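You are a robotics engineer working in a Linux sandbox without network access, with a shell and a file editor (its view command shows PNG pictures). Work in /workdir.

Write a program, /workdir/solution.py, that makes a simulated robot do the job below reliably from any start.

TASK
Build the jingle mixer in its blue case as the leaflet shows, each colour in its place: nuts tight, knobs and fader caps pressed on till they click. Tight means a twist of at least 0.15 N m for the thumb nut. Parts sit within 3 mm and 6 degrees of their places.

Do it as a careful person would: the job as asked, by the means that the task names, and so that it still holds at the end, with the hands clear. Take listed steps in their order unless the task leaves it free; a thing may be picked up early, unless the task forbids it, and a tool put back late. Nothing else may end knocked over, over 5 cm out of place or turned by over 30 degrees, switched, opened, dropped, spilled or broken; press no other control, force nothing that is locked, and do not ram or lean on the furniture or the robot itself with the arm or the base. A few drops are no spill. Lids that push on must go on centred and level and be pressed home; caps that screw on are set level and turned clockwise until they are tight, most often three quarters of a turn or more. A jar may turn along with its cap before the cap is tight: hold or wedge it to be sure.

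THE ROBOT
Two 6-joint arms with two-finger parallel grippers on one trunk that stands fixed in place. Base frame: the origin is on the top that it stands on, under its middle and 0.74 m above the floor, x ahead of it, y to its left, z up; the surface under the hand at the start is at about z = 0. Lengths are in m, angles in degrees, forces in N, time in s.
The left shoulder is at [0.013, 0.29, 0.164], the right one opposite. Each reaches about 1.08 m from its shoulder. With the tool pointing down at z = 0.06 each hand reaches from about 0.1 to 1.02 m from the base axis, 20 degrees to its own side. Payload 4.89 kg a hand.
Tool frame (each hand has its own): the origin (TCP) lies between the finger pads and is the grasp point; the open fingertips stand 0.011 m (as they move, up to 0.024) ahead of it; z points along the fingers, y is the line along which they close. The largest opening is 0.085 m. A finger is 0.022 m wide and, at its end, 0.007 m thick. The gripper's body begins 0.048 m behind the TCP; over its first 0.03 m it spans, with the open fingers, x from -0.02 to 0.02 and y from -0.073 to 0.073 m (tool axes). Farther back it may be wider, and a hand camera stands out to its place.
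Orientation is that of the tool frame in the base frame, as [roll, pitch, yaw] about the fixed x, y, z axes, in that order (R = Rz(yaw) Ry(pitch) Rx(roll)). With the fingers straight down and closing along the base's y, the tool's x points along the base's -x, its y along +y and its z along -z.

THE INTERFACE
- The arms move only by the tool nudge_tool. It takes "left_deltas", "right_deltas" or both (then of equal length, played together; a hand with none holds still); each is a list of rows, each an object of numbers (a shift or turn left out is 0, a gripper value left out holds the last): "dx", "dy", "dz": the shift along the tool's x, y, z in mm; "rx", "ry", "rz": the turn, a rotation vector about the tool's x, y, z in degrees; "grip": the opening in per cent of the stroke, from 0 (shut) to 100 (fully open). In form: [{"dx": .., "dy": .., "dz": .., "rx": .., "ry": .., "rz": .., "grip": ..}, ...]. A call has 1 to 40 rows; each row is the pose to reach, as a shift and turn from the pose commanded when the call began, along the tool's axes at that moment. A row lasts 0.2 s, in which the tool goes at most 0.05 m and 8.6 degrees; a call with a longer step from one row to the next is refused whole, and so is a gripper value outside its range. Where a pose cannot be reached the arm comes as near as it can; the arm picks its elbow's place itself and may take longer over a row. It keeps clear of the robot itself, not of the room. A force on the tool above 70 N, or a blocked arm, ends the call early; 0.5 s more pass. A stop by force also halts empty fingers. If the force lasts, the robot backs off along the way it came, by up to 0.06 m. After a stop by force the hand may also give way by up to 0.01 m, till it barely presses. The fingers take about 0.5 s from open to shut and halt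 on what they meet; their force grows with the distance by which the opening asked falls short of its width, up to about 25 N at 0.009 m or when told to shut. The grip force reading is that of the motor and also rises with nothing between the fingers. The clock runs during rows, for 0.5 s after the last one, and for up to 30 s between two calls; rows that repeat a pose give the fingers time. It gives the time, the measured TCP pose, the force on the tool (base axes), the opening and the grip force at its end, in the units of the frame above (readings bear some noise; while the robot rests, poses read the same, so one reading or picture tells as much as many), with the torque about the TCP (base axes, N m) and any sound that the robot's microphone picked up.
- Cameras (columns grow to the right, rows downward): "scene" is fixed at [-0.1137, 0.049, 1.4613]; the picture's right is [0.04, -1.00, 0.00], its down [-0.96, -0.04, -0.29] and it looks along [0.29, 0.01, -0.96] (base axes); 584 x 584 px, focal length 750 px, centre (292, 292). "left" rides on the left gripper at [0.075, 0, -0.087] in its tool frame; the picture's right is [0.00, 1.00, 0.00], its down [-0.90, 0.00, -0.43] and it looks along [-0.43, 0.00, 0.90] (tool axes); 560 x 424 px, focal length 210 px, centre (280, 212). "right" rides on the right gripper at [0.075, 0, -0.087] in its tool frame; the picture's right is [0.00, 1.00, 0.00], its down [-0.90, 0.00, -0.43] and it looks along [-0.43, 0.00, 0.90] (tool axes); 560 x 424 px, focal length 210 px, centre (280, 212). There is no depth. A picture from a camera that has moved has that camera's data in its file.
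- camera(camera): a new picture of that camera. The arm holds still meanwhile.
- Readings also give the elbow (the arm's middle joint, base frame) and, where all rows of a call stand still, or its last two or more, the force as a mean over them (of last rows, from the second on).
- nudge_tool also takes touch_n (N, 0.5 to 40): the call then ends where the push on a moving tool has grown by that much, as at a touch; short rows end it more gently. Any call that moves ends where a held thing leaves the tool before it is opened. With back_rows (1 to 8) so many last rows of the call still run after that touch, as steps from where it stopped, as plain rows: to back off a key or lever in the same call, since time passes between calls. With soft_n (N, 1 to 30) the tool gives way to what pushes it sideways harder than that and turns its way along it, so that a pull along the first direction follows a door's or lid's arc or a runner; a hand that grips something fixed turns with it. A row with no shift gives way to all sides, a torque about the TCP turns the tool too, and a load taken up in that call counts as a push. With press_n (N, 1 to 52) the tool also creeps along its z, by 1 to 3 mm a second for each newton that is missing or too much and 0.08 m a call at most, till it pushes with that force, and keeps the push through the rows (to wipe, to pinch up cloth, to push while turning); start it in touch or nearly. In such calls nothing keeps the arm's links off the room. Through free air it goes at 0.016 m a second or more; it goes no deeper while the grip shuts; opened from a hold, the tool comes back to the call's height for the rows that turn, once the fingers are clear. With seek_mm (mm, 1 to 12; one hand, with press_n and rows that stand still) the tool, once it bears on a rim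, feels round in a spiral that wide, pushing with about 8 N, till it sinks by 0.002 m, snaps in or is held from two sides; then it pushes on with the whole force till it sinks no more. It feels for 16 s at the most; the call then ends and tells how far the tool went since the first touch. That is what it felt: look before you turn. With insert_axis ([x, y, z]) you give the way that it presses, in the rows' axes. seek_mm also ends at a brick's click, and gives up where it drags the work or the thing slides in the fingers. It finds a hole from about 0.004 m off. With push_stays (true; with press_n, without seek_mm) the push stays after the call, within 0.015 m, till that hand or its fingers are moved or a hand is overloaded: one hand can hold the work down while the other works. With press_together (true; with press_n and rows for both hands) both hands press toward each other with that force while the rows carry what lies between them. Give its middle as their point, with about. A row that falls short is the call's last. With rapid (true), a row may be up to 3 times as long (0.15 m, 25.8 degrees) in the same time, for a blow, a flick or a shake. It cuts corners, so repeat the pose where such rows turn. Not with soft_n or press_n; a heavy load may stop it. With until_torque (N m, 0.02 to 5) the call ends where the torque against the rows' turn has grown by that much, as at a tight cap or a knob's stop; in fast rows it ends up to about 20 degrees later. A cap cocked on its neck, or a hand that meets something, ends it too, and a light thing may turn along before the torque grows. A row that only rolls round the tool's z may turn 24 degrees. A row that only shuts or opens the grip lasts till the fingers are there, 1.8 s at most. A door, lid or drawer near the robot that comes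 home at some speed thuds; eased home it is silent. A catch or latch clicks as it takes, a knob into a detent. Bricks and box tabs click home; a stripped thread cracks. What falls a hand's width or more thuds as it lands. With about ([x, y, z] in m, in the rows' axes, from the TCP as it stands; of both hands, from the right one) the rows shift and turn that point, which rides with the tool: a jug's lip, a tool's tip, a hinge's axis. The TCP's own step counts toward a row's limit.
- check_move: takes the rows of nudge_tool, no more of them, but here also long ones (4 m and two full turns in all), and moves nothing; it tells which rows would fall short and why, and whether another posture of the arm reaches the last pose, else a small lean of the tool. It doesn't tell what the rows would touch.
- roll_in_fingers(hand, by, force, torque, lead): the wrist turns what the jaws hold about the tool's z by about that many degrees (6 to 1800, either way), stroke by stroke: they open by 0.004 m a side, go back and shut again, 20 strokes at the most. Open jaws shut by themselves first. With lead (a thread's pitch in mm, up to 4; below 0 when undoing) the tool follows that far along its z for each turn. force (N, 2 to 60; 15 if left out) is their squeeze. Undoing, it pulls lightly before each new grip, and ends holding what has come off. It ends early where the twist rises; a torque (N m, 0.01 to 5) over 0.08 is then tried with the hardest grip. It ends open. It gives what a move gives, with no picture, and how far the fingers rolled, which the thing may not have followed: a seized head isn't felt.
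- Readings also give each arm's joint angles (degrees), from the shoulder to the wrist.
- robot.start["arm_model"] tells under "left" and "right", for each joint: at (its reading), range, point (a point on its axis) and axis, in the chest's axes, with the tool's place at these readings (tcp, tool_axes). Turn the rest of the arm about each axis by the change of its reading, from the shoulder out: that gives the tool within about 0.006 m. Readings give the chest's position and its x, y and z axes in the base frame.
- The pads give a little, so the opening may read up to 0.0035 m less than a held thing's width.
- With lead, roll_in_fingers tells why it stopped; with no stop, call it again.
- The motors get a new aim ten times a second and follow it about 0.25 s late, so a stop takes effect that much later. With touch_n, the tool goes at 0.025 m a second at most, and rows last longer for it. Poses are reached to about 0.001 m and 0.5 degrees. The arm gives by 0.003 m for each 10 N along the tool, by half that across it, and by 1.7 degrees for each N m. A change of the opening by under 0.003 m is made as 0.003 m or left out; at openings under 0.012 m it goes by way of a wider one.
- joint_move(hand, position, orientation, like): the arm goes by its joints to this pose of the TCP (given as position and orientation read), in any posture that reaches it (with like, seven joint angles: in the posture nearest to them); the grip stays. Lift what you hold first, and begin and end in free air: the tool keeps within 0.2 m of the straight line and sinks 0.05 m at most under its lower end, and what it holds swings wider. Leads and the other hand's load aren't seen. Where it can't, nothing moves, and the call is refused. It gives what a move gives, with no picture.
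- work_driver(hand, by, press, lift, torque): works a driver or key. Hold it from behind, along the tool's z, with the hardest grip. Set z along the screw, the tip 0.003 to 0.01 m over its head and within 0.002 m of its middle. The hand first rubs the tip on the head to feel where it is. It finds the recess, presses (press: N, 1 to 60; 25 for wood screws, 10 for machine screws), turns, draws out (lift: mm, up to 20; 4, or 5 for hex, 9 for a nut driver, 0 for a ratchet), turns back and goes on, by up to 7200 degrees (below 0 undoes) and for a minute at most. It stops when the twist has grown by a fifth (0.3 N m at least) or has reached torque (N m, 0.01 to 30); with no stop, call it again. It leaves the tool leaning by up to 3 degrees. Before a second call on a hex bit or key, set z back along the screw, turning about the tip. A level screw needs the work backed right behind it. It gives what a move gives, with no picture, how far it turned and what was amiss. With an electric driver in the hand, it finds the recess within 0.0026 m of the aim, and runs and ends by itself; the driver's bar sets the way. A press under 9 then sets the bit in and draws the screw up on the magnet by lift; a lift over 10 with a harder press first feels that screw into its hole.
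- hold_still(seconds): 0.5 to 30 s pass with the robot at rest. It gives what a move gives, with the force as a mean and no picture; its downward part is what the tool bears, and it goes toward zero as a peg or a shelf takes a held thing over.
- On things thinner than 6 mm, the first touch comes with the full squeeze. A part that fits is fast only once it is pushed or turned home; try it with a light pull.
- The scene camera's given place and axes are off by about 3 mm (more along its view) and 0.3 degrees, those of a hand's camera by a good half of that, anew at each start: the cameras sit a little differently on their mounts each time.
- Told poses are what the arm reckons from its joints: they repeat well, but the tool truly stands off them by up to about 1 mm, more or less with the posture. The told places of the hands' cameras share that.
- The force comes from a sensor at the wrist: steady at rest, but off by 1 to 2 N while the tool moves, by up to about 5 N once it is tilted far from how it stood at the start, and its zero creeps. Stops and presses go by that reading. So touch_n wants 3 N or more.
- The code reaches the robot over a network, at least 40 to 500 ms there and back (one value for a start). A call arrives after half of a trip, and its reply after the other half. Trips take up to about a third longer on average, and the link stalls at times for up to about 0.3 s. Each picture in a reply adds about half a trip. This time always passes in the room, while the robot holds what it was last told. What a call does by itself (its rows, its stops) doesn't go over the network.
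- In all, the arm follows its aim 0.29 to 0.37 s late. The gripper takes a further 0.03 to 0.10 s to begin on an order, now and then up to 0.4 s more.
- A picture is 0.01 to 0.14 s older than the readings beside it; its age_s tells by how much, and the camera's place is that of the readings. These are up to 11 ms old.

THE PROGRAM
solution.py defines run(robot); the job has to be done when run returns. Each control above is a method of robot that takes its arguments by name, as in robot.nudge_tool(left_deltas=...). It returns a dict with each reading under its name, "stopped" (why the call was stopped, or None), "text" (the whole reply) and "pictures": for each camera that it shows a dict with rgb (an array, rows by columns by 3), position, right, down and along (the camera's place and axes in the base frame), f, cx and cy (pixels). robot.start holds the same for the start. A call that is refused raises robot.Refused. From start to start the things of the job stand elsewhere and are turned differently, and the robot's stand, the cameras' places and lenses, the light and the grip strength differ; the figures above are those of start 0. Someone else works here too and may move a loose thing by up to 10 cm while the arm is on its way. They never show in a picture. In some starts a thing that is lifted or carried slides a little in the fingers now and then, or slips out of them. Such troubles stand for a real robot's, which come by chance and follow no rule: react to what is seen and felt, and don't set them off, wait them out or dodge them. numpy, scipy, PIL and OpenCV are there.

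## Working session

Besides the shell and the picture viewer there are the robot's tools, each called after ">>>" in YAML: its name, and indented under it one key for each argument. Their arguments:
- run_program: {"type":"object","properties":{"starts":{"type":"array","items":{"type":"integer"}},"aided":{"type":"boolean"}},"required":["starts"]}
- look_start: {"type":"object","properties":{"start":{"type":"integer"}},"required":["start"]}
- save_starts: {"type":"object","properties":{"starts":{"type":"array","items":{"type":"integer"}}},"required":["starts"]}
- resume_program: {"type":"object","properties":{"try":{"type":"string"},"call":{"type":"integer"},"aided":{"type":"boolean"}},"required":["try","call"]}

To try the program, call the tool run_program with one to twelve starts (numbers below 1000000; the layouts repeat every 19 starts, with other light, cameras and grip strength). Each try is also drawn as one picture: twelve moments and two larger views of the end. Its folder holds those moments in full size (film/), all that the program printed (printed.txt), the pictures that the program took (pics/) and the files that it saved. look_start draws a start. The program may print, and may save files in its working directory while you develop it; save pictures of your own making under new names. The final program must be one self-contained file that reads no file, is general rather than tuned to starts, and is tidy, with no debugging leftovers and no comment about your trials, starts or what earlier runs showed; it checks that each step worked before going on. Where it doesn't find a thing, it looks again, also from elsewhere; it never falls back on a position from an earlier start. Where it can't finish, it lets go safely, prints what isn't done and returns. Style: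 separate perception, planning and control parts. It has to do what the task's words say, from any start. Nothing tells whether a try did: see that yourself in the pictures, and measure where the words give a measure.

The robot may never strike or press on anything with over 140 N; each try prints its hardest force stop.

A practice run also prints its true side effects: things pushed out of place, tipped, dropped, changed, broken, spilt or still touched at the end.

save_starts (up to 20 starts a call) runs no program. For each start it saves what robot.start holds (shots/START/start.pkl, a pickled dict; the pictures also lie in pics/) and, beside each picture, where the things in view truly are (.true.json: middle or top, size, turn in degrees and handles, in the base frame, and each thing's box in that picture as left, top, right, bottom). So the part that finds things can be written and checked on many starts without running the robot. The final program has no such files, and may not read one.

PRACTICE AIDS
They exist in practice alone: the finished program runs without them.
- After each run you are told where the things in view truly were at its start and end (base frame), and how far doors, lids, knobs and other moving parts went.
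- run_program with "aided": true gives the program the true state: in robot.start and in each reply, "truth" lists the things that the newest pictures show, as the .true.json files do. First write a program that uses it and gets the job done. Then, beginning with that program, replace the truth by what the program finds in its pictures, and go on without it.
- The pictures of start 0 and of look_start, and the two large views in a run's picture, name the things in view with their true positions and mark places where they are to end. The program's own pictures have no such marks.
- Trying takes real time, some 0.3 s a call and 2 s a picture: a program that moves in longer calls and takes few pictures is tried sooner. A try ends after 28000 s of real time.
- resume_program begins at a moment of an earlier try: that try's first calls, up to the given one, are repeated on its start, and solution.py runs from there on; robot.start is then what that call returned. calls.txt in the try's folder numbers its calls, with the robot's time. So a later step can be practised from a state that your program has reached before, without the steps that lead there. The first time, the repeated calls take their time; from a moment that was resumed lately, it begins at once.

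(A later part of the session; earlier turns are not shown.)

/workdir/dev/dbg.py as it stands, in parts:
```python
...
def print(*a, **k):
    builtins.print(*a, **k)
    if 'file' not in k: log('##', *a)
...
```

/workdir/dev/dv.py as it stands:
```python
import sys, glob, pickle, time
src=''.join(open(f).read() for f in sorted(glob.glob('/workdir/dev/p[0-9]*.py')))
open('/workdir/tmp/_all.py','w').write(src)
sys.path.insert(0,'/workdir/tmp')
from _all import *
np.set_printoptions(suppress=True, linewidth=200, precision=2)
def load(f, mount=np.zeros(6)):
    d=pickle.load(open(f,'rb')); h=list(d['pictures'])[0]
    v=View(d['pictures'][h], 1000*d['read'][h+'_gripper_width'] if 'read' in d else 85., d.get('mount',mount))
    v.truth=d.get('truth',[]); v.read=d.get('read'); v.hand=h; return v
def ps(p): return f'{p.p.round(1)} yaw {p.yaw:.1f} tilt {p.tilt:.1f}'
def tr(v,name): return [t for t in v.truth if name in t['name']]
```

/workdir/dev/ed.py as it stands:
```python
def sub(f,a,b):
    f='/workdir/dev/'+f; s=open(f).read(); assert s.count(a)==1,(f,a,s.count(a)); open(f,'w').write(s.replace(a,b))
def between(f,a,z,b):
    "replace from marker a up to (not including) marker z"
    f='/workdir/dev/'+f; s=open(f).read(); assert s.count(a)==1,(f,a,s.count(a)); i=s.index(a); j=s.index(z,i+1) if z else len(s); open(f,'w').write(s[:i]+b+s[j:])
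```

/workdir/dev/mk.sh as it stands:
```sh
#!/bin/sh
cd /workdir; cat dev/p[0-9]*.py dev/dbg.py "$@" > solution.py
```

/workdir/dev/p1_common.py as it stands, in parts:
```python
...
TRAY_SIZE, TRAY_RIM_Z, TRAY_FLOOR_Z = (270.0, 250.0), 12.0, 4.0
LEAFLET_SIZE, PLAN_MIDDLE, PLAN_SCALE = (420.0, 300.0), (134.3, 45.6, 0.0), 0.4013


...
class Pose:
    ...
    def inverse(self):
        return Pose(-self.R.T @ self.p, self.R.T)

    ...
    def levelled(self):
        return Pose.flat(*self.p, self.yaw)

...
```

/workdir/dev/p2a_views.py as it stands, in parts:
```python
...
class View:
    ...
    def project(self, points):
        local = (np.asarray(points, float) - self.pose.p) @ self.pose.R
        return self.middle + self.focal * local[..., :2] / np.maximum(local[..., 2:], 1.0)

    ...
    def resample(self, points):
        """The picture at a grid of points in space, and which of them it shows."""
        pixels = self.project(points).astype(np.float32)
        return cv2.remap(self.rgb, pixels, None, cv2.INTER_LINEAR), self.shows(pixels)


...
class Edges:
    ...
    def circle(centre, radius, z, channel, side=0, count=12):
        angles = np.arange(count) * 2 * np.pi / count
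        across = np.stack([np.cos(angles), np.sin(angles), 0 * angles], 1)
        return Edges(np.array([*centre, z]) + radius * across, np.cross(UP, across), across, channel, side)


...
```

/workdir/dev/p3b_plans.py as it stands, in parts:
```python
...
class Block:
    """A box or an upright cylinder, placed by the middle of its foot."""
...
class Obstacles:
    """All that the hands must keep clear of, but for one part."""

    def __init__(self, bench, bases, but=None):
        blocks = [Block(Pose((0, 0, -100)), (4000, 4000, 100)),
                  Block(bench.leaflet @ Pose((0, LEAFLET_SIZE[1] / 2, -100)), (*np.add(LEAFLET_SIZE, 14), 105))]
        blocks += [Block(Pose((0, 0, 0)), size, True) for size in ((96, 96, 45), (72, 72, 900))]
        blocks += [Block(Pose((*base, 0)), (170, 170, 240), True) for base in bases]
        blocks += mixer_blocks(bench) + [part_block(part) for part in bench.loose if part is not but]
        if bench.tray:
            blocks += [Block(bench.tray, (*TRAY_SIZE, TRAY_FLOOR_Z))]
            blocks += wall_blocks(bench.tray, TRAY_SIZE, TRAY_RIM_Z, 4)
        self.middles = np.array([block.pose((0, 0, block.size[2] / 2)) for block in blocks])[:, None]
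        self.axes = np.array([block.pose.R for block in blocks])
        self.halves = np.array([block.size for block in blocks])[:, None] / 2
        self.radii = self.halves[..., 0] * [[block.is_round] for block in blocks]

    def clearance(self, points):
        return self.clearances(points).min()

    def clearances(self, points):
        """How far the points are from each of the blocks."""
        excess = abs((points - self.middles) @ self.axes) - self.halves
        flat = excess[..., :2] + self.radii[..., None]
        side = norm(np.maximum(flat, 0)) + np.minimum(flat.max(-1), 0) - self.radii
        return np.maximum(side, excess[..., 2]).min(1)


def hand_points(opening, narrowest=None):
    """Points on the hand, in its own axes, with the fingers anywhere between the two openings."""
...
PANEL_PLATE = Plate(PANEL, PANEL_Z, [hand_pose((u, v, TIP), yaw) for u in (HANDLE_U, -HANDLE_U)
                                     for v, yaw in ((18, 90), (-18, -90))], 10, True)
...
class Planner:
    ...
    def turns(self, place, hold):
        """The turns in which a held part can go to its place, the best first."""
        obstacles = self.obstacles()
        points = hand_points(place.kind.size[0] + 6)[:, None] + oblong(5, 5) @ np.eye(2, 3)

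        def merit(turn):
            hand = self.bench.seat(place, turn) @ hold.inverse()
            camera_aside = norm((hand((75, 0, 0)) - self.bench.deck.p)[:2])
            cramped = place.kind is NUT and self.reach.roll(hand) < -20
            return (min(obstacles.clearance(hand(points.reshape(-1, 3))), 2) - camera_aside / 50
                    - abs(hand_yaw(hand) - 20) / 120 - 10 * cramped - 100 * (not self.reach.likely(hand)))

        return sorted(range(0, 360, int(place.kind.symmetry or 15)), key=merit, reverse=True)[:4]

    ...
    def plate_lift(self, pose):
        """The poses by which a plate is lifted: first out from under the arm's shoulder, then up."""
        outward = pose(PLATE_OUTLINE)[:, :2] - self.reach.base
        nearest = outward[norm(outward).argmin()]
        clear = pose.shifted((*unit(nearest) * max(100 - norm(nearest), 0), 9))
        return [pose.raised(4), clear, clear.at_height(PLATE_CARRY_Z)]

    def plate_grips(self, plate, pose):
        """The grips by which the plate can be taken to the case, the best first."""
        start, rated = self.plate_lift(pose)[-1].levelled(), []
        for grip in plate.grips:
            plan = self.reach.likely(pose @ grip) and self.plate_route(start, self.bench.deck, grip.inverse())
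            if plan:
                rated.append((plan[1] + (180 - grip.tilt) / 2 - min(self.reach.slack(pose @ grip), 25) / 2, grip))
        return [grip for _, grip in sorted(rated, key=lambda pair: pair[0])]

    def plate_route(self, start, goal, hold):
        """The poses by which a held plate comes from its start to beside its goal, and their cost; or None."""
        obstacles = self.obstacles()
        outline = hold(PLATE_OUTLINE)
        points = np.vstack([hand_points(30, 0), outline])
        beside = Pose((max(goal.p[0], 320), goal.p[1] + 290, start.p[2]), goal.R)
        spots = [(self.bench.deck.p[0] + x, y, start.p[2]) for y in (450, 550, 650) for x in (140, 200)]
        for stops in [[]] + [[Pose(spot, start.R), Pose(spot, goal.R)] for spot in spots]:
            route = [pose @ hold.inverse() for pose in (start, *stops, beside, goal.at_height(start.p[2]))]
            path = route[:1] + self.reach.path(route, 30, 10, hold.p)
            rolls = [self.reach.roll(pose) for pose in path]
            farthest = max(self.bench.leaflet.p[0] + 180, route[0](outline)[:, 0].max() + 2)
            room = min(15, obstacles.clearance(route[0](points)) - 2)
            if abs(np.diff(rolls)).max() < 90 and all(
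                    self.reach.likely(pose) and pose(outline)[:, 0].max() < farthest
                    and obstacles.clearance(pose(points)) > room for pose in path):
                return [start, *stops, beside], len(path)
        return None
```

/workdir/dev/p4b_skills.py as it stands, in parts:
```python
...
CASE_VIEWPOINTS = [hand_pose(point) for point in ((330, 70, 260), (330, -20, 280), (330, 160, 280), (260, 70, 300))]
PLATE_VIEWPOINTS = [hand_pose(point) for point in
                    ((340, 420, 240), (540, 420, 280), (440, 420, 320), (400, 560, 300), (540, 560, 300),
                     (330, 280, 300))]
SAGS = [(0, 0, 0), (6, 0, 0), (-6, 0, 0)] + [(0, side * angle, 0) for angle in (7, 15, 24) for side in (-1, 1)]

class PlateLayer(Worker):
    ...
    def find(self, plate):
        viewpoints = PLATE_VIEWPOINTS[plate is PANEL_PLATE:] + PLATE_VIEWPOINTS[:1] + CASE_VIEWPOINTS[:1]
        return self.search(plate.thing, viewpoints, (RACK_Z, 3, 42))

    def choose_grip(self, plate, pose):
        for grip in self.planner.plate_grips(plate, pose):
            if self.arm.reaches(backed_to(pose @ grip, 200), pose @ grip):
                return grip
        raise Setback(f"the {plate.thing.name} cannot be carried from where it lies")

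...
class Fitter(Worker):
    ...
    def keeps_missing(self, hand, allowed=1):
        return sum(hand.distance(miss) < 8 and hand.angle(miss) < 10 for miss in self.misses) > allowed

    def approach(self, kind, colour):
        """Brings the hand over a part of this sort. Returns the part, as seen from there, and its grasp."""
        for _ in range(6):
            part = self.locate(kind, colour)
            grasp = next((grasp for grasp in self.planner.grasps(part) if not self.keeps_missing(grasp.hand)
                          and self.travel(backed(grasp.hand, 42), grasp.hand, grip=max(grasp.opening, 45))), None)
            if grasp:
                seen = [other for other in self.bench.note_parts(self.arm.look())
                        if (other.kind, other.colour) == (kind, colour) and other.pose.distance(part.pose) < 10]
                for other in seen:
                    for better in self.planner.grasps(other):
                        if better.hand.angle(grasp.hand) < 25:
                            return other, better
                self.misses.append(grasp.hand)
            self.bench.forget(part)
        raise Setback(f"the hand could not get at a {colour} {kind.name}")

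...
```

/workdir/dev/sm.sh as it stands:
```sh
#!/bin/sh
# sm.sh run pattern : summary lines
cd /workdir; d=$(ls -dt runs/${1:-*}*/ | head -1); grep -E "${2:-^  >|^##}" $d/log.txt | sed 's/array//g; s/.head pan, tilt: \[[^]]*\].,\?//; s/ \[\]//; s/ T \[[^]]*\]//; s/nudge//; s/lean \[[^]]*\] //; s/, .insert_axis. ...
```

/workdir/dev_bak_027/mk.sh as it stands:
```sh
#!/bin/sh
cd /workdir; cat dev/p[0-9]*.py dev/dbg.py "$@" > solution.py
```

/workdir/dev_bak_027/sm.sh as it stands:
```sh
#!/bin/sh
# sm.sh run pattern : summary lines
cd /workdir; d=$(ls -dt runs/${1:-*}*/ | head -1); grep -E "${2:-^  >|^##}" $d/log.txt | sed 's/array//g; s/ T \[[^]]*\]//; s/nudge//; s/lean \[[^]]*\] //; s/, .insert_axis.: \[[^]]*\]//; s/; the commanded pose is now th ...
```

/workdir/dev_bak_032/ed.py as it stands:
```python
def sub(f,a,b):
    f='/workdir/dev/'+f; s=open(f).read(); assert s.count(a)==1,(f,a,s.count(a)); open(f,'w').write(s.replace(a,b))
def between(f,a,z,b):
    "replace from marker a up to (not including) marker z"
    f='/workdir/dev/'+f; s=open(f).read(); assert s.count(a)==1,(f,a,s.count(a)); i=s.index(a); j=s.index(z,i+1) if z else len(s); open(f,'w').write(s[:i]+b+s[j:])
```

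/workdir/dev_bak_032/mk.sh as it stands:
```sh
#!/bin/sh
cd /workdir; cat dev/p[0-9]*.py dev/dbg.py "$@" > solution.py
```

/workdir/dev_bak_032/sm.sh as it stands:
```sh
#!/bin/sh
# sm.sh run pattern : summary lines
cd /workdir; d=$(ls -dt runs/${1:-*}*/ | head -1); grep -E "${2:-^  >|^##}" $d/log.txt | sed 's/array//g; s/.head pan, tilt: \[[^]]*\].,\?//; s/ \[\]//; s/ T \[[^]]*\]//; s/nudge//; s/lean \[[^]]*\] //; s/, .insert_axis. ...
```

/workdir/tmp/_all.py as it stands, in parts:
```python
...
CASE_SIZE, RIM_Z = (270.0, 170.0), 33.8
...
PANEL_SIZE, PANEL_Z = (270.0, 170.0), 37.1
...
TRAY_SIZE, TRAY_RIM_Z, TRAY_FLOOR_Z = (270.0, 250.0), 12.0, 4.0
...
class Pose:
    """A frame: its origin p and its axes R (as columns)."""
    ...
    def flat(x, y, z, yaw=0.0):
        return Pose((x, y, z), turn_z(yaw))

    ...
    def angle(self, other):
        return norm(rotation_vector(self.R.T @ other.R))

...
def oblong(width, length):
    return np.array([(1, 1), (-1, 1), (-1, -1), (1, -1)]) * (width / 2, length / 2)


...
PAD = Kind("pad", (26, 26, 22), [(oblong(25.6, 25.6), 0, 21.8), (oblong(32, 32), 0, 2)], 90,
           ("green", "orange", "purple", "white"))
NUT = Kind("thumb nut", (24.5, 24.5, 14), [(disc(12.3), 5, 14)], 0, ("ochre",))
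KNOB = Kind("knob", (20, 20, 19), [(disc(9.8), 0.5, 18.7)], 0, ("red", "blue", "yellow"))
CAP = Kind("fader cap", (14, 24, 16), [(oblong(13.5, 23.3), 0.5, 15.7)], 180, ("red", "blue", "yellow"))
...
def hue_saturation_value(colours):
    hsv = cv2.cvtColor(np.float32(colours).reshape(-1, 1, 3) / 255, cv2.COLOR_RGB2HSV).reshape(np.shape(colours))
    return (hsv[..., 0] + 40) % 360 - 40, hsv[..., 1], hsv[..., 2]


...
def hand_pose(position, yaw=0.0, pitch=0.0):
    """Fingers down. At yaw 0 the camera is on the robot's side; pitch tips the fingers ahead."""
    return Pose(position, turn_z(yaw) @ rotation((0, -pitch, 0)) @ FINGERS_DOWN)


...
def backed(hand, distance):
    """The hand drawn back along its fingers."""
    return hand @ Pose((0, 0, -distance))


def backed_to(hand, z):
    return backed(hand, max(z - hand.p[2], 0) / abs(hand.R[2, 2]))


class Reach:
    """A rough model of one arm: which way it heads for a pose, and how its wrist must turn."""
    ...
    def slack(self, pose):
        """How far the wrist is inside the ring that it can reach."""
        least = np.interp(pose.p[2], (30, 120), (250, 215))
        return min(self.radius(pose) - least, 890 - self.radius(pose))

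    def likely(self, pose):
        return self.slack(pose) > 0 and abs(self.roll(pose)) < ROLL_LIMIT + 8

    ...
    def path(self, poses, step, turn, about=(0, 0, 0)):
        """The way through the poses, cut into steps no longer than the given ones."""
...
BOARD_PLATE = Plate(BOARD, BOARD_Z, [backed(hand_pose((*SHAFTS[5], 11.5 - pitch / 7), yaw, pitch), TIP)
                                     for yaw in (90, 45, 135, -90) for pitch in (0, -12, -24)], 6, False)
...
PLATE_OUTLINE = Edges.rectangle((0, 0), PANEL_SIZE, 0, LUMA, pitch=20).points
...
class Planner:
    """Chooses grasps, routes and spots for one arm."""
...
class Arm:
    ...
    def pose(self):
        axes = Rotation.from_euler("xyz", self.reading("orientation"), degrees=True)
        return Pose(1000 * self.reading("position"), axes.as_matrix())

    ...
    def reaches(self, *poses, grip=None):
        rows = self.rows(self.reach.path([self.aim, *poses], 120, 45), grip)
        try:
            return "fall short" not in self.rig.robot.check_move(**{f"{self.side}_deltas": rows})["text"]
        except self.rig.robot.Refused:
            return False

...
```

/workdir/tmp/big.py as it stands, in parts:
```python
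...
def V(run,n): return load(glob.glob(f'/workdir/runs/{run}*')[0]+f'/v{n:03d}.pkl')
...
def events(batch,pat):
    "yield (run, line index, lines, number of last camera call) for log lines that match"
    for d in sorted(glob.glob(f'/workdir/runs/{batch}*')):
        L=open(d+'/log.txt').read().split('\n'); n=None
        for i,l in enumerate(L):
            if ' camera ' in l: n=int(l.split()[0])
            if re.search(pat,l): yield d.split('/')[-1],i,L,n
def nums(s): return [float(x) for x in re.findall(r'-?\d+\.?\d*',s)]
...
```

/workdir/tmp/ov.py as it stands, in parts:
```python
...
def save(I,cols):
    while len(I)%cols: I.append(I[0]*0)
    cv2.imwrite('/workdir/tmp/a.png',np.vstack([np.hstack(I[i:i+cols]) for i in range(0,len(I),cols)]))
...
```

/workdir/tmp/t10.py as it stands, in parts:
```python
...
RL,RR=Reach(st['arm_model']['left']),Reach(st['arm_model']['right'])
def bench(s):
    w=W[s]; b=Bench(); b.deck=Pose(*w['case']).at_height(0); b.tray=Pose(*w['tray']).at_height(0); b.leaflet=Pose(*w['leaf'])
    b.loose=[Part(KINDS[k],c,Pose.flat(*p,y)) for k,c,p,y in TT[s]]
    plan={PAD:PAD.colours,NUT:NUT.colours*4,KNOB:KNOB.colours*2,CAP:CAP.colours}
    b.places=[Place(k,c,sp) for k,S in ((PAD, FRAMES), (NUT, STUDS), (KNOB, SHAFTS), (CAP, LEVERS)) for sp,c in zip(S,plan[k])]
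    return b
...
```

```bash
cd /workdir; dev/sm.sh 035_start104 '.' 230 | grep -A22 -m1 'search (.front' ; echo; dev/sm.sh 035_start105 '.' 210 | grep -B5 '^## Setback' | grep -v 'camera\|note_parts\|^--\|##'; echo;  dev/sm.sh 035_start101 '.' 210 | grep -B6 '^## Setback' | grep -v 'camera\|note_parts\|^--'
```

```text
 > search ('front panel', '[548.2 381.6 17.4] yaw 114.04 tilt 6.18')
152 check every row is in reach
153 t248/189 l [598.3 266.5 191.7] yaw -154.7 F [0.2, -0.3, 0.1] w 28.1 0.0 ['stops so far: 1, the hardest at 70 N', 'stop 22 (left hand): the force on the tool passed its limit at 70 N (the readings are from after the stop)']
## Setback: the left arm was stopped: stopped in row 22 (left hand): the force on the tool passed its limit at 70 N (the readings are from after the stop).
154 t253/192 l [310.2 59.9 170.9] yaw -0.0 F [0.7, 0.5, 0.0] w 84.8 0.1 ['stops so far: 1, the hardest at 70 N']
155 camera left
 > search ('case', '[270.6 59.5 -0. ] yaw -89.92')
156 camera right
157 t257/195 l [540.4 419.9 280.7] yaw -0.2 F [0.6, 0.0, 0.2] w 84.8 0.0 ['stops so far: 1, the hardest at 70 N']
158 camera left
 > search ('front panel', '[548.2 381.4 17.4] yaw 114.08 tilt 6.17')
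159 check every row is in reach
160 t263/199 l [598.8 264.9 189.5] yaw -155.2 F [0.7, -0.2, -0.4] w 27.5 0.1 ['stops so far: 2, the hardest at 70 N', 'stop 23 (left hand): the force on the tool passed its limit at 70 N (the readings are from after the stop)']
## Setback: the left arm was stopped: stopped in row 23 (left hand): the force on the tool passed its limit at 70 N (the readings are from after the stop).
161 t268/202 l [310.5 59.1 171.5] yaw 0.2 F [0.2, 0.4, 0.3] w 84.8 0.3 ['stops so far: 2, the hardest at 70 N']
162 camera left
 > search ('case', '[270.6 59.2 -0.1] yaw -89.92')
163 camera right
164 t272/205 l [541.1 419.8 279.3] yaw 0.1 F [0.1, -0.5, 0.4] w 84.8 0.0 ['stops so far: 2, the hardest at 70 N']
165 camera left
 > search ('front panel', '[548.2 381.4 17.5] yaw 114.04 tilt 6.18')
166 check every row is in reach
167 t278/209 l [590.6 264.9 107.2] yaw -156.1 F [0.8, 0.2, -0.3] w 28.1 0.0 ['stops so far: 2, the hardest at 70 N']

 > approach ('red', 'fader cap', '[ 11.5 -273.2 0. ] yaw 94.10', 1.0, False,)
434 t810/995 r [ 17.6 -257.6 44.8] yaw 68.9 F [-1.2, 0.9, -0.4] w 46.7 0.0 
435 t810/996 r {'touch_n': 4.5} [ 17.6 -257.4 44.8] yaw 68.9 F [-1.0, 0.7, -0.3] w 46.7 0.0 ["right hand out of reach, approached as far as the arm can: row 1 (row 1: the arm would meet the robot's body; short 
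 > approach ('red', 'fader cap', '[ 11.2 -273.1 0. ] yaw 93.17', 0.97, False,)
465 t843/1020 r [ 17.6 -256.7 45.4] yaw 68.4 F [-0.6, 0.7, -0.4] w 46.5 0.1 
466 t844/1021 r {'touch_n': 4.5} [ 17.6 -256.7 45.4] yaw 68.5 F [-0.5, 0.4, -0.3] w 46.5 0.1 ["right hand out of reach, approached as far as the arm can: row 1 (row 1: the arm would meet the robot's body; short
 > approach ('red', 'fader cap', '[ 11.6 -273. 0. ] yaw 93.99', 1.0, False,)
493 t876/1050 r [ 16.7 -256.8 45.1] yaw 68.9 F [-1.4, 0.3, 0.2] w 46.5 0.0 
494 t877/1050 r {'touch_n': 4.5} [ 16.7 -256.7 45.1] yaw 68.9 F [-1.7, 0.4, 0.2] w 46.5 0.0 ["right hand out of reach, approached as far as the arm can: row 1 (row 1: the arm would meet the robot's body; short 
 > approach ('red', 'fader cap', '[ 11.5 -273. 0. ] yaw 93.41', 1.0, False,)
521 t910/1075 r [ 18.1 -256.9 45.6] yaw 68.2 F [-1.8, 0.0, -0.7] w 46.5 0.1 
522 t910/1075 r {'touch_n': 4.5} [ 18.1 -256.9 45.7] yaw 68.3 F [-1.4, 0.2, -0.5] w 46.5 0.0 ["right hand out of reach, approached as far as the arm can: row 1 (row 1: the arm would meet the robot's body; short
 > approach ('red', 'fader cap', '[ 11.6 -273. 0. ] yaw 93.69', 1.0, False,)
549 t943/1098 r [ 17.5 -256.7 46. ] yaw 68.4 F [-0.5, 0.1, -0.2] w 46.5 0.1 
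550 t944/1098 r {'touch_n': 4.5} [ 17.5 -256.7 46. ] yaw 68.4 F [-0.3, 0.1, -0.2] w 46.5 0.0 ["right hand out of reach, approached as far as the arm can: row 1 (row 1: the arm would meet the robot's body; short
 > approach ('red', 'fader cap', '[ 11.8 -272.9 0. ] yaw 92.89', 0.97, False,)
577 t977/1121 r [ 18.6 -256.8 46.4] yaw 67.7 F [-1.4, 0.0, -0.5] w 46.5 0.1 
578 t978/1122 r {'touch_n': 4.5} [ 18.6 -256.7 46.4] yaw 67.7 F [-1.8, -0.1, -0.5] w 46.5 0.1 ["right hand out of reach, approached as far as the arm can: row 1 (row 1: the arm would meet the robot's body; shor

 > approach ('ochre', 'thumb nut', '[ 275.4 -208.3 4. ] yaw 0.00', 1.0, True, [('thumb nut', [0.275, -0.208], -90.0, 0, [0.004, 0.018])])
226 t384/339 r [ 275.2 -208.2 46.6] yaw 29.8 F [0.0, -0.4, 0.2] w 38.7 0.0 
227 t385/340 r {'touch_n': 4.5} [ 275.4 -208.4 31.2] yaw 30.2 F [0.4, -0.8, -0.1] w 38.7 0.1 
228 t386/341 r [ 275.4 -208.4 31.2] yaw 30.2 F [0.2, -0.7, 0.4] w 24.7 33.0 
229 check every row is in reach
230 t388/343 r [ 275.3 -208.4 109.8] yaw 30.2 F [-0.6, -0.7, -0.5] w 0.0 27.0 ['stop 5 (right hand): the held thing left the tool']
## Setback: the right arm was stopped: stopped in row 5 (right hand): the held thing left the tool.
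 > approach ('ochre', 'thumb nut', '[ 285.3 -166.2 4. ] yaw 0.00', 0.96, True, [('thumb nut', [0.285, -0.166], -91.0, 0, [0.004, 0.018])])
239 t400/356 r [ 285.5 -166.5 45.7] yaw 29.9 F [0.1, -0.9, 0.4] w 38.0 0.0 
240 t401/358 r {'touch_n': 4.5} [ 285.4 -166.4 31.8] yaw 29.8 F [-0.4, -0.6, -0.4] w 38.0 0.0 
241 t403/360 r [ 285.4 -166.4 31.8] yaw 29.8 F [-0.2, -0.5, 0.1] w 24.7 32.9 
242 check every row is in reach
243 t405/364 r [ 285.8 -132.9 115.4] yaw 29.8 F [0.5, -0.4, -0.2] w 0.0 25.1 ['stop 7 (right hand): the held thing left the tool']
## Setback: the right arm was stopped: stopped in row 7 (right hand): the held thing left the tool.
249 t413/372 r [ 268.5 -198.8 73.8] yaw 14.8 F [0.5, -0.5, 0.5] w 45.2 0.0 
 > approach ('ochre', 'thumb nut', '[ 268.6 -199. 4. ] yaw 0.00', 0.93, True, [('thumb nut', [0.269, -0.199], -89.0, 0, [0.004, 0.018])])
251 t415/376 r [ 268.4 -198.8 45.3] yaw 14.7 F [0.3, -0.3, 0.3] w 39.3 0.1 
252 t416/378 r {'touch_n': 4.5} [ 268.5 -198.9 40.1] yaw 14.8 F [0.4, -1.0, 1.2] w 39.3 0.0 ['stop 3 (right hand): TOUCH']
## Setback: the fingers met something beside the thumb nut.
```

```bash
cd /workdir/tmp; grep "search ('leaflet" ../runs/035_start104/log.txt; cat > t37.py <<'EOF'
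from big import *
I=[]
for run,n in (('035_start104',151),('035_start104',155)):
    v=V(run,n); S=1.4
    im=cv2.resize(v.rgb.astype(np.uint8),None,fx=S,fy=S,interpolation=cv2.INTER_CUBIC)[...,::-1].copy()
    f=lambda p:tuple(((p+0.5)*S-0.5).round().astype(int).tolist())
    for x,c in ((660,(0,0,255)),(680,(0,255,0)),(700,(255,0,0)),(720,(255,0,255))):
        for y in range(100,800,20): cv2.circle(im,f(v.project((x,y,0))),1,c,-1)
    I.append(im)
save(I,2)
EOF
python t37.py
```

```text
  > search ('leaflet', '[468.  -17.    5.9] yaw -89.32 tilt 60.00')
```

View /workdir/tmp/a.png

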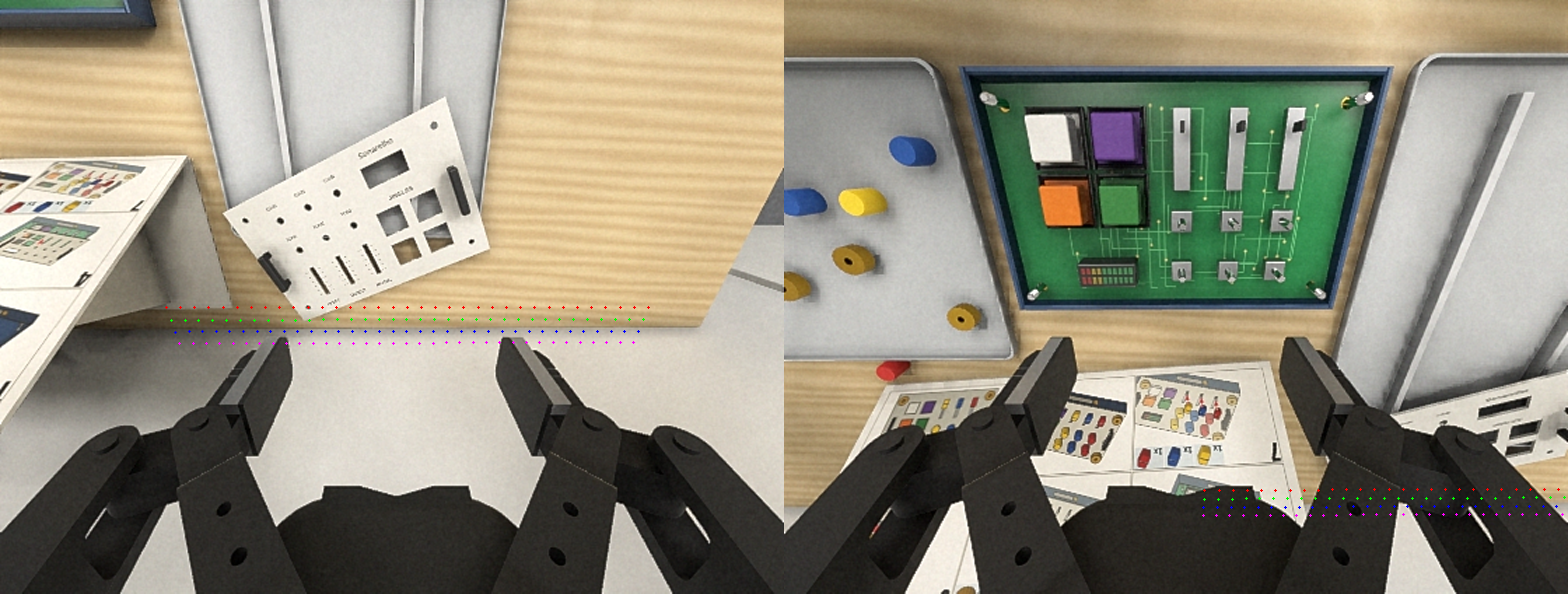

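```bash
cd /workdir/tmp; cat > t38.py <<'EOF'
from big import *
seen=set()
for b in ('032','035','030','029','028'):
  for run,i,L,n in events(b,r"> search \('front panel"):
    lay=int(run.split('start')[1])%19
    if lay in seen: continue
    seen.add(lay)
    v=V(run,n); lf=nums(next(l for l in L if "search ('leaflet" in l))
    xs=np.arange(450,1000,2.); out=[]
    for y0 in (450,650):
        g=np.stack(np.meshgrid(xs,np.arange(y0,y0+200,5.),[0.]),-1)[:,:,0]
        im,sh=v.resample(g); h,s,val=hue_saturation_value(im)
        wood=((h>20)&(h<55)&(s>0.2)&sh).sum(0)/np.maximum(sh.sum(0),1)
        out.append(xs[np.nonzero(wood>0.4)[0][-1]])
    pan=nums(L[i]); P=Pose.flat(*pan[:4])
    print(lay,run,'leaflet',lf[:2],'edge',out,out[0]-lf[0],'panel max x',P(PLATE_OUTLINE)[:,0].max().round())
EOF
python t38.py | sort -n | sed 's/np.float64//g'
```

```text
0 032_start57 leaflet [471.8, 24.7] edge [(690.0), (690.0)] 218.2 panel max x 674.0
1 030_start58 leaflet [524.8, 15.2] edge [(738.0), (738.0)] 213.20000000000005 panel max x 733.0
2 030_start59 leaflet [513.0, 15.2] edge [(742.0), (740.0)] 229.0 panel max x 705.0
3 032_start79 leaflet [497.8, 4.1] edge [(744.0), (744.0)] 246.2 panel max x 609.0
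4 030_start61 leaflet [455.9, -0.7] edge [(692.0), (692.0)] 236.10000000000002 panel max x 634.0
5 030_start62 leaflet [464.6, 34.8] edge [(692.0), (690.0)] 227.39999999999998 panel max x 545.0
6 032_start82 leaflet [427.2, -13.6] edge [(642.0), (642.0)] 214.8 panel max x 499.0
7 032_start64 leaflet [398.1, 40.9] edge [(642.0), (642.0)] 243.89999999999998 panel max x 617.0
8 032_start65 leaflet [512.3, 30.6] edge [(742.0), (742.0)] 229.70000000000005 panel max x 624.0
9 035_start104 leaflet [468.0, -17.0] edge [(694.0), (692.0)] 226.0 panel max x 680.0
10 032_start67 leaflet [456.7, 5.5] edge [(692.0), (692.0)] 235.3 panel max x 545.0
11 032_start68 leaflet [524.1, -7.0] edge [(740.0), (740.0)] 215.89999999999998 panel max x 735.0
12 032_start69 leaflet [462.7, -15.8] edge [(692.0), (690.0)] 229.3 panel max x 560.0
13 032_start70 leaflet [521.5, 23.4] edge [(740.0), (740.0)] 218.5 panel max x 594.0
14 032_start90 leaflet [450.1, -60.6] edge [(692.0), (692.0)] 241.89999999999998 panel max x 676.0
15 030_start53 leaflet [413.3, 29.6] edge [(642.0), (642.0)] 228.7 panel max x 649.0
16 032_start54 leaflet [467.8, -31.1] edge [(692.0), (692.0)] 224.2 panel max x 669.0
17 030_start55 leaflet [499.0, -29.1] edge [(744.0), (742.0)] 245.0 panel max x 718.0
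18 032_start56 leaflet [462.5, -5.9] edge [(692.0), (692.0)] 229.5 panel max x 670.0
```

```bash
cd /workdir/dev; cat ../tmp/t10.py; cat > e_.py <<'EOF'
from ed import *
sub('p1_common.py','''LEAFLET_SIZE, PLAN_MIDDLE, PLAN_SCALE = (420.0, 300.0), (134.3, 45.6, 0.0), 0.4013
''','''LEAFLET_SIZE, STAND_DEPTH = (420.0, 300.0), 210.0
PLAN_MIDDLE, PLAN_SCALE = (134.3, 45.6, 0.0), 0.4013
''')
sub('p3b_plans.py','''    """All that the hands must keep clear of, but for one part."""
''','''    """All that the hands must keep clear of, but for one part. The wall may begin right behind the leaflet's stand."""
''')
sub('p3b_plans.py','''        blocks = [Block(Pose((0, 0, -100)), (4000, 4000, 100)),
''','''        blocks = [Block(Pose((0, 0, -100)), (4000, 4000, 100)),
                  Block(Pose((bench.leaflet.p[0] + STAND_DEPTH + 500, 0, -1000)), (1000, 4000, 3000)),
''')
sub('p3b_plans.py','''    def plate_grips(self, plate, pose):
        """The grips by which the plate can be taken to the case, the best first."""
        start, rated = self.plate_lift(pose)[-1].levelled(), []
        for grip in plate.grips:
            plan = self.reach.likely(pose @ grip) and self.plate_route(start, self.bench.deck, grip.inverse())
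            if plan:
                rated.append((plan[1] + (180 - grip.tilt) / 2 - min(self.reach.slack(pose @ grip), 25) / 2, grip))
''','''    def plate_grips(self, plate, pose, hand):
        """The grips by which the hand can take the plate to the case, the best first."""
        obstacles, start, rated = self.obstacles(), self.plate_lift(pose)[-1].levelled(), []
        for grip in plate.grips:
            plan = self.reach.likely(pose @ grip) and self.plate_route(start, self.bench.deck, grip.inverse())
            if plan:
                way = self.reach.path([hand, backed_to(pose @ grip, 200), backed(pose @ grip, 70)], 30, 15)
                room = min(obstacles.clearance(stop(hand_points(30))) for stop in way)
                comfort = 3 * min(room, 10) + min(self.reach.slack(pose @ grip), 25) / 2 + grip.tilt / 2
                rated.append((plan[1] - comfort, grip))
''')
sub('p3b_plans.py','''        obstacles = self.obstacles()
        outline = hold(PLATE_OUTLINE)
        points = np.vstack([hand_points(30, 0), outline])
''','''        obstacles, points = self.obstacles(), np.vstack([hand_points(30, 0), hold(PLATE_OUTLINE)])
''')
sub('p3b_plans.py','''            farthest = max(self.bench.leaflet.p[0] + 180, route[0](outline)[:, 0].max() + 2)
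            room = min(15, obstacles.clearance(route[0](points)) - 2)
            if abs(np.diff(rolls)).max() < 90 and all(
                    self.reach.likely(pose) and pose(outline)[:, 0].max() < farthest
                    and obstacles.clearance(pose(points)) > room for pose in path):
''','''            room = np.minimum(obstacles.clearances(route[0](points)) - 2, 15)
            if abs(np.diff(rolls)).max() < 90 and all(
                    self.reach.likely(pose) and (obstacles.clearances(pose(points)) > room).all() for pose in path):
''')
sub('p4b_skills.py','self.planner.plate_grips(plate, pose):','self.planner.plate_grips(plate, pose, self.arm.aim):')
sub('p4b_skills.py','''PLATE_VIEWPOINTS = [hand_pose(point) for point in
                    ((340, 420, 240), (540, 420, 280), (440, 420, 320), (400, 560, 300), (540, 560, 300),
                     (330, 280, 300))]
''','''PLATE_VIEWPOINTS = [(70, 340, 240), (260, 340, 280), (170, 340, 320), (130, 480, 300), (260, 480, 300), (80, 200, 300)]
''')
sub('p4b_skills.py','''        viewpoints = PLATE_VIEWPOINTS[plate is PANEL_PLATE:] + PLATE_VIEWPOINTS[:1] + CASE_VIEWPOINTS[:1]
''','''        offsets = PLATE_VIEWPOINTS[plate is PANEL_PLATE:] + PLATE_VIEWPOINTS[:1]
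        viewpoints = [hand_pose(self.bench.deck.p + offset) for offset in offsets] + CASE_VIEWPOINTS[:1]
''')
EOF
python - <<'EOF'
import sys; sys.path.insert(0,'/workdir/dev')
from dv import *
S=pickle.load(open('/workdir/shots/0/start.pkl','rb'))
R=Reach(S['arm_model']['left']); print(R.base,R.offset)
for p in ((340,420,240),(290,400,240),(290,450,240),(320,400,240),(330,450,240),(300,260,300),(300,310,300)): print(p,R.slack(hand_pose(p)))
EOF
```

```text
from ov import *
import collections
TT=pickle.load(open('tmp/parts.pkl','rb'))
st=pickle.load(open('shots/0/start.pkl','rb'))
RL,RR=Reach(st['arm_model']['left']),Reach(st['arm_model']['right'])
def bench(s):
    w=W[s]; b=Bench(); b.deck=Pose(*w['case']).at_height(0); b.tray=Pose(*w['tray']).at_height(0); b.leaflet=Pose(*w['leaf'])
    b.loose=[Part(KINDS[k],c,Pose.flat(*p,y)) for k,c,p,y in TT[s]]
    plan={PAD:PAD.colours,NUT:NUT.colours*4,KNOB:KNOB.colours*2,CAP:CAP.colours}
    b.places=[Place(k,c,sp) for k,S in ((PAD, FRAMES), (NUT, STUDS), (KNOB, SHAFTS), (CAP, LEVERS)) for sp,c in zip(S,plan[k])]
    return b
if __name__=='__main__':
  for s in map(int,sys.argv[1:]) if sys.argv[1:] else range(1,20):
    b=bench(s); t0=time.time(); out=[]
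    pl=Planner(b,RL,[RL.base,RR.base])
    for plate,f in ((BOARD_PLATE,'L3'),(PANEL_PLATE,'L2')):
        t=tr(load(f'survey/{s}/{f}.pkl'),plate.thing.name)[0]; P=Pose.flat(1000*t['centre'][0],1000*t['centre'][1],18.5,t['yaw'])
        r=[RL.likely(P@g) and pl.plate_route(P.at_height(80),b.deck,g.inverse()) for g in plate.grips]
        out.append([x and f'{len(x[0])}/{x[1]}' or '-' for x in r])
    t1=time.time(); pr=Planner(b,RR,[RL.base,RR.base]); hand=hand_pose(b.deck.p+(40,0,150)); Y=[]
    for place in b.places:
        b.top=BOARD if place.kind is PAD else PANEL
        part=b.stock(place.kind,place.colour)[0]
        g=next(pr.grasps(part),None)
        if not g: out.append(f'NOGRASP {part.kind.name} {part.pose.p.round()}'); b.forget(part); continue
        r=next(pr.routes(hand,backed(g.hand,42),45),None); b.forget(part)
        note=''
        if not g.direct:
            note+=f'ind(p{np.degrees(np.arccos(-g.hand.R[2,2])):.0f} w{g.width} x{g.hold.p[0]:.0f})'
            rest=next(pr.rests(replace(part,pose=g.hold),g.hand),None)
            if not rest: note+='NOREST'
            else:
                r1=next(pr.routes(g.hand,rest,g.width),None); note+=f'r{r1 and len(r1)}'
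                part=replace(part,pose=rest@g.hold); g=next(pr.grasps(part)); note+=str(g.direct)[0]
        turn=pr.turns(place,g.hold)[0]; hand=b.seat(place,turn)@g.hold.inverse(); Y.append(round(hand_yaw(hand)))
        if place.kind is NUT: Y.append(float(round(pr.lowest_spin(hand.raised(6),33)-TIP,1)))
        r2=next(pr.routes(g.hand,hand,g.width),None); place.filled=True
        if not r or not r2 or len(r)+len(r2)>4: note+=f' route{r and len(r)},{r2 and len(r2)}'
        if note: out.append(f'{part.kind.name[-3:]}{part.pose.p[:2].round()} {note}')
    print(s,round(t1-t0,1),round(time.time()-t1,1),*out)
    if s==1: print(Y)
[ 60. 420.] -133.98613999999992
(340, 420, 240) 65.0
(290, 400, 240) 15.867927612303902
(290, 450, 240) 16.94827009486403
(320, 400, 240) 45.76809620810593
(330, 450, 240) 56.661554144122476
(300, 260, 300) 73.44410203711914
(300, 310, 300) 49.0075756488817
```

```bash
cd /workdir/dev; sed -i 's/\[(70, 340, 240), (260, 340, 280), (170, 340, 320), (130, 480, 300), (260, 480, 300), (80, 200, 300)\]/[(90, 340, 240), (270, 340, 280), (170, 340, 320), (130, 480, 300), (270, 480, 300), (90, 200, 300)]/' e_.py; cat >> e_.py <<'EOF'
sub('p4b_skills.py','''                        if better.hand.angle(grasp.hand) < 25:
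''','''                        if (better.hand.angle(grasp.hand) < 25 and not self.keeps_missing(better.hand)
                                and self.arm.reaches(better.hand, grip=better.opening)):
''')
EOF
python e_.py; cd ..; dev/mk.sh; cat > tmp/t39.py <<'EOF'
from t10 import *
for s in range(1,20):
    b=bench(s); pl=Planner(b,RL,[RL.base,RR.base]); out=[]; t0=time.time()
    for k,(plate,f) in enumerate(((BOARD_PLATE,'L3'),(PANEL_PLATE,'L2'))):
        t=tr(load(f'survey/{s}/{f}.pkl'),plate.thing.name)[0]; P=Pose.flat(1000*t['centre'][0],1000*t['centre'][1],18.5,t['yaw'])
        hand=hand_pose(b.deck.p+PLATE_VIEWPOINTS[k])
        G=pl.plate_grips(plate,P,hand)
        if not G: out.append('NONE'); continue
        g=G[0]; wall=b.deck.p[0]+440
        way=RL.path([hand,backed_to(P@g,200),backed(P@g,70)],30,15)
        lift=pl.plate_lift(P); r=pl.plate_route(lift[-1].levelled(),b.deck,g.inverse()); hold=g.inverse()
        path=RL.path([x@g for x in r[0]],30,10,hold.p)
        out.append(f"n{len(G)} i{[i for i,x in enumerate(plate.grips) if x is g][0]} len{len(r[0])} wall gap: way {wall-max(p(hand_points(85))[:,0].max() for p in way):.0f} hand {wall-max(p(hand_points(30))[:,0].max() for p in path):.0f} plate {wall-max(p(hold(PLATE_OUTLINE))[:,0].max() for p in path):.0f}/{wall-P(PLATE_OUTLINE)[:,0].max():.0f} |")
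    print(s,round(time.time()-t0,1),*out)
EOF
PYTHONPATH=$PYTHONPATH:/workdir/tmp python tmp/t39.py
```

```text
1 1.4 n10 i0 len2 wall gap: way 311 hand 360 plate 340/328 | n2 i2 len2 wall gap: way 130 hand 244 plate 43/23 |
2 1.4 n10 i0 len2 wall gap: way 311 hand 369 plate 354/359 | n2 i2 len2 wall gap: way 136 hand 273 plate 71/53 |
3 0.6 n9 i0 len2 wall gap: way 314 hand 366 plate 350/345 | n3 i0 len2 wall gap: way 119 hand 190 plate 179/150 |
4 0.8 n6 i1 len2 wall gap: way 283 hand 259 plate 307/363 | n3 i2 len2 wall gap: way 122 hand 219 plate 78/78 |
5 0.6 n6 i1 len2 wall gap: way 280 hand 256 plate 305/360 | n2 i0 len2 wall gap: way 120 hand 200 plate 193/165 |
6 0.2 n3 i2 len2 wall gap: way 181 hand 145 plate 251/353 | n3 i0 len2 wall gap: way 119 hand 188 plate 181/158 |
7 0.7 n3 i2 len2 wall gap: way 171 hand 142 plate 250/334 | n2 i2 len4 wall gap: way 133 hand 162 plate 56/37 |
8 1.1 n10 i0 len2 wall gap: way 311 hand 368 plate 352/358 | n1 i0 len2 wall gap: way 111 hand 115 plate 118/133 |
9 0.7 n6 i1 len2 wall gap: way 281 hand 257 plate 305/361 | n2 i3 len4 wall gap: way 41 hand 64 plate 53/30 |
10 0.6 n6 i1 len2 wall gap: way 283 hand 259 plate 307/363 | n2 i0 len2 wall gap: way 121 hand 203 plate 196/168 |
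11 1.0 n10 i0 len2 wall gap: way 308 hand 356 plate 339/323 | n3 i2 len2 wall gap: way 118 hand 177 plate 31/24 |
12 0.3 n6 i1 len2 wall gap: way 274 hand 259 plate 308/348 | n3 i0 len2 wall gap: way 118 hand 187 plate 179/153 |
13 0.7 n10 i0 len2 wall gap: way 312 hand 370 plate 355/361 | n2 i0 len2 wall gap: way 121 hand 200 plate 193/166 |
14 0.7 n6 i1 len2 wall gap: way 280 hand 256 plate 304/360 | n4 i2 len4 wall gap: way 128 hand 214 plate 53/34 |
15 0.7 n6 i1 len2 wall gap: way 239 hand 208 plate 257/312 | n2 i0 len2 wall gap: way 129 hand 225 plate 24/14 |
16 0.7 n6 i1 len2 wall gap: way 282 hand 257 plate 306/361 | n2 i2 len2 wall gap: way 39 hand 43 plate 49/43 |
17 0.8 n9 i0 len2 wall gap: way 316 hand 369 plate 352/349 | n3 i0 len2 wall gap: way 115 hand 172 plate 79/41 |
18 0.4 n6 i1 len2 wall gap: way 276 hand 258 plate 307/354 | n3 i2 len4 wall gap: way 51 hand 75 plate 64/41 |
19 1.0 n6 i1 len2 wall gap: way 282 hand 258 plate 307/362 | n1 i2 len2 wall gap: way 32 hand 39 plate 45/37 |
```

```bash
cd /workdir; cat > tmp/t40.py <<'EOF'
from t10 import *
from multiprocessing import Pool
def one(s):
    b=bench(s); pl=Planner(b,RL,[RL.base,RR.base]); out=[]; rng=np.random.default_rng(s); wall=b.deck.p[0]+440; N=0
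    for k,(plate,f) in enumerate(((BOARD_PLATE,'L3'),(PANEL_PLATE,'L2'))):
        t=tr(load(f'survey/{s}/{f}.pkl'),plate.thing.name)[0]
        for _ in range(16):
            a=rng.uniform(0,6.28); r=rng.uniform(40,100)
            P=Pose.flat(1000*t['centre'][0]+r*np.cos(a),1000*t['centre'][1]+r*np.sin(a),18.5,t['yaw']+rng.uniform(-30,30))
            O=P(PLATE_OUTLINE); c=pl.obstacles().clearances(O)
            if O[:,0].max()>wall-10 or np.delete(c,1).min()<3: continue
            N+=1
            hand=hand_pose(b.deck.p+PLATE_VIEWPOINTS[k])
            G=pl.plate_grips(plate,P,hand)
            if not G: out.append(f'NONE {plate.thing.name} {P.p.round()} {P.yaw:.0f}'); continue
            g=G[0]
            way=RL.path([hand,backed_to(P@g,200),backed(P@g,70)],30,15)
            gap=wall-max(p(hand_points(30))[:,0].max() for p in way); other=min(np.delete(pl.obstacles().clearances(p(hand_points(30))),1).min() for p in way)
            if gap<15 or other<5: out.append(f'gap {gap:.0f} {other:.0f} {plate.thing.name} {P.p.round()} {P.yaw:.0f}')
    return s,N,b.deck.p.round(),out
with Pool(6) as p:
    for r in p.map(one,range(1,20)): print(*r)
EOF
PYTHONPATH=$PYTHONPATH:/workdir/tmp python tmp/t40.py; nproc
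```

```text
1 14 [317. 109.   0.] []
2 19 [319. 110.   0.] []
3 20 [319.  58.   0.] []
4 17 [273.  59.   0.] []
5 14 [270. 109.   0.] []
6 18 [217.  59.   0.] []
7 14 [215. 111.   0.] []
8 22 [318. 112.   0.] ['gap 104 -1 front panel [607. 406.  18.] 71']
9 6 [271.  63.   0.] []
10 18 [273. 111.   0.] []
11 15 [320.  59.   0.] []
12 17 [273.  58.   0.] []
13 15 [321. 109.   0.] []
14 9 [270.   8.   0.] []
15 12 [222. 107.   0.] []
16 10 [271.  60.   0.] ['gap 10 85 front panel [541. 428.  18.] 135']
17 24 [320.  60.   0.] []
18 8 [272.  60.   0.] []
19 13 [272. 109.   0.] ['NONE front panel [522. 486.  18.] 114']
2
```

```bash
cd /workdir/dev; cat > e_.py <<'EOF'
from ed import *
sub('p3b_plans.py','''        beside = Pose((max(goal.p[0], 320), goal.p[1] + 290, start.p[2]), goal.R)
''','')
sub('p3b_plans.py','''        for stops in [[]] + [[Pose(spot, start.R), Pose(spot, goal.R)] for spot in spots]:
''','''        for skew, spot in itertools.product((0, 35), [None, *spots]):
            beside = Pose.flat(max(goal.p[0], 320), goal.p[1] + 290, start.p[2], goal.yaw + skew)
            stops = [Pose(spot, start.R), Pose(spot, beside.R)] if spot else []
''')
EOF
python e_.py; cd ..; dev/mk.sh; cat > tmp/t41.py <<'EOF'
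from t10 import *
import cv2
im=np.full((900,1100,3),255,np.uint8); f=lambda p:(int(550-p[1]*0.9),int(750-p[0]*0.9))
gaps=[];
for s in range(1,20):
    b=bench(s); pr=Planner(b,RR,[RL.base,RR.base])
    for p in b.loose:
        cv2.circle(im,f(p.pose.p),3,{PAD:(0,160,0),NUT:(0,160,200),KNOB:(200,0,0),CAP:(0,0,255)}[p.kind],-1)
        pts=p.pose(np.vstack(p.kind.corners)); pts[:,2]=p.pose.p[2]+5
        c=pr.obstacles(but=p).clearances(pts); gaps.append((c[7:].min(),np.sort(c[-5-16:-5])[0],c[-4:].min(),c[3:7].min(),c[7:11].min()))
    for fr,size in ((b.tray,TRAY_SIZE),(b.deck,CASE_SIZE)): cv2.polylines(im,[np.array([f(q) for q in fr(np.c_[oblong(*size),np.zeros(4)])])],True,(200,200,200))
    cv2.line(im,f(b.leaflet((-210,0,0))),f(b.leaflet((210,0,0))),(150,150,150))
    for name,fn,c in (('circuit board','L3',(0,200,0)),('front panel','L2',(200,100,100))):
        t=tr(load(f'survey/{s}/{fn}.pkl'),name)[0]; P=Pose.flat(1000*t['centre'][0],1000*t['centre'][1],18.5,t['yaw'])
        cv2.polylines(im,[np.array([f(q) for q in P(np.c_[oblong(*PANEL_SIZE),np.zeros(4)])])],True,c)
        print((P.p-b.deck.p)[:2].round(),t['yaw'],t['tilt'],end=' ')
    print('tray',(b.tray.p-b.deck.p)[:2].round(),round(b.tray.yaw),'deck',round(b.deck.yaw),'leaf',round(b.leaflet.yaw))
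for B in (RL.base,RR.base): cv2.circle(im,f(B),int(75*.9),(0,0,0))
cv2.circle(im,f((0,0)),43,(0,0,0))
cv2.imwrite('tmp/a.png',im)
g=np.array(gaps)
for k,n in ((1,'parts'),(2,'tray wall'),(3,'robot'),(4,'case')): print(n,np.sort(g[:,k])[:14].round(1))
EOF
PYTHONPATH=$PYTHONPATH:/workdir/tmp python tmp/t41.py
```

```text
[ 17. 322.] -86.0 0 [276. 301.] -4.0 2 tray [  33. -299.] -90 deck -90 leaf -87
[ -4. 315.] -90.0 0 [243. 318.] -7.0 0 tray [  31. -300.] -90 deck -90 leaf -86
[  7. 328.] -91.0 0 [202. 325.] -91.0 0 tray [  31. -300.] -90 deck -90 leaf -92
[ -8. 316.] -90.0 0 [224. 332.] 62.0 0 tray [  27. -299.] -90 deck -90 leaf -94
[ -5. 316.] -90.0 0 [190. 316.] -90.0 0 tray [  28. -300.] -90 deck -90 leaf -89
[  2. 324.] -90.0 0 [197. 326.] -90.0 0 tray [  34. -299.] -90 deck -90 leaf -88
[ 12. 362.] -94.0 0 [258. 317.] -8.0 2 tray [  35. -301.] -90 deck -90 leaf -89
[ -3. 313.] -90.0 0 [213. 307.] 86.0 0 tray [  50. -316.] -89 deck -90 leaf -90
[ -6. 312.] -90.0 0 [278. 319.] 114.0 6 tray [  29. -302.] -90 deck -90 leaf -89
[ -8. 314.] -90.0 0 [187. 314.] -90.0 0 tray [  27. -301.] -90 deck -90 leaf -90
[ 27. 343.] -92.0 0 [274. 325.] 59.0 0 tray [  30. -298.] -90 deck -90 leaf -89
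[  2. 322.] -88.0 0 [197. 327.] -88.0 0 tray [  27. -298.] -90 deck -90 leaf -87
[ -6. 316.] -90.0 0 [189. 316.] -90.0 0 tray [  29. -298.] -90 deck -90 leaf -88
[ -5. 317.] -90.0 0 [253. 316.] -47.0 0 tray [  30. -298.] -90 deck -90 leaf -89
[ 36. 344.] -93.0 0 [287. 321.] -177.0 0 tray [  28. -298.] -90 deck -90 leaf -90
[ -6. 315.] -90.0 0 [248. 304.] 128.0 0 tray [  28. -299.] -90 deck -90 leaf -87
[  1. 339.] -92.0 0 [269. 322.] -113.0 7 tray [  30. -300.] -90 deck -90 leaf -91
[ -1. 322.] -91.0 0 [281. 323.] -106.0 7 tray [  29. -300.] -90 deck -90 leaf -90
[ -7. 316.] -90.0 0 [250. 335.] 133.0 0 tray [  14. -284.] -90 deck -90 leaf -90
parts [14.7 14.7 14.8 15.3 15.5 15.8 16.1 16.3 16.3 16.7 16.7 16.8 17.  17.4]
tray wall [-1.6 -1.  -0.7 -0.7 -0.6 -0.3 -0.2 -0.1 -0.   0.1  0.3  0.3  0.5  1. ]
robot [15.8 22.8 24.1 38.3 40.8 41.5 42.6 47.1 49.4 49.8 51.2 58.2 58.7 58.9]
case [21.  24.  30.7 31.3 32.1 32.4 32.6 33.6 33.8 35.6 35.6 36.1 37.1 37.8]
```

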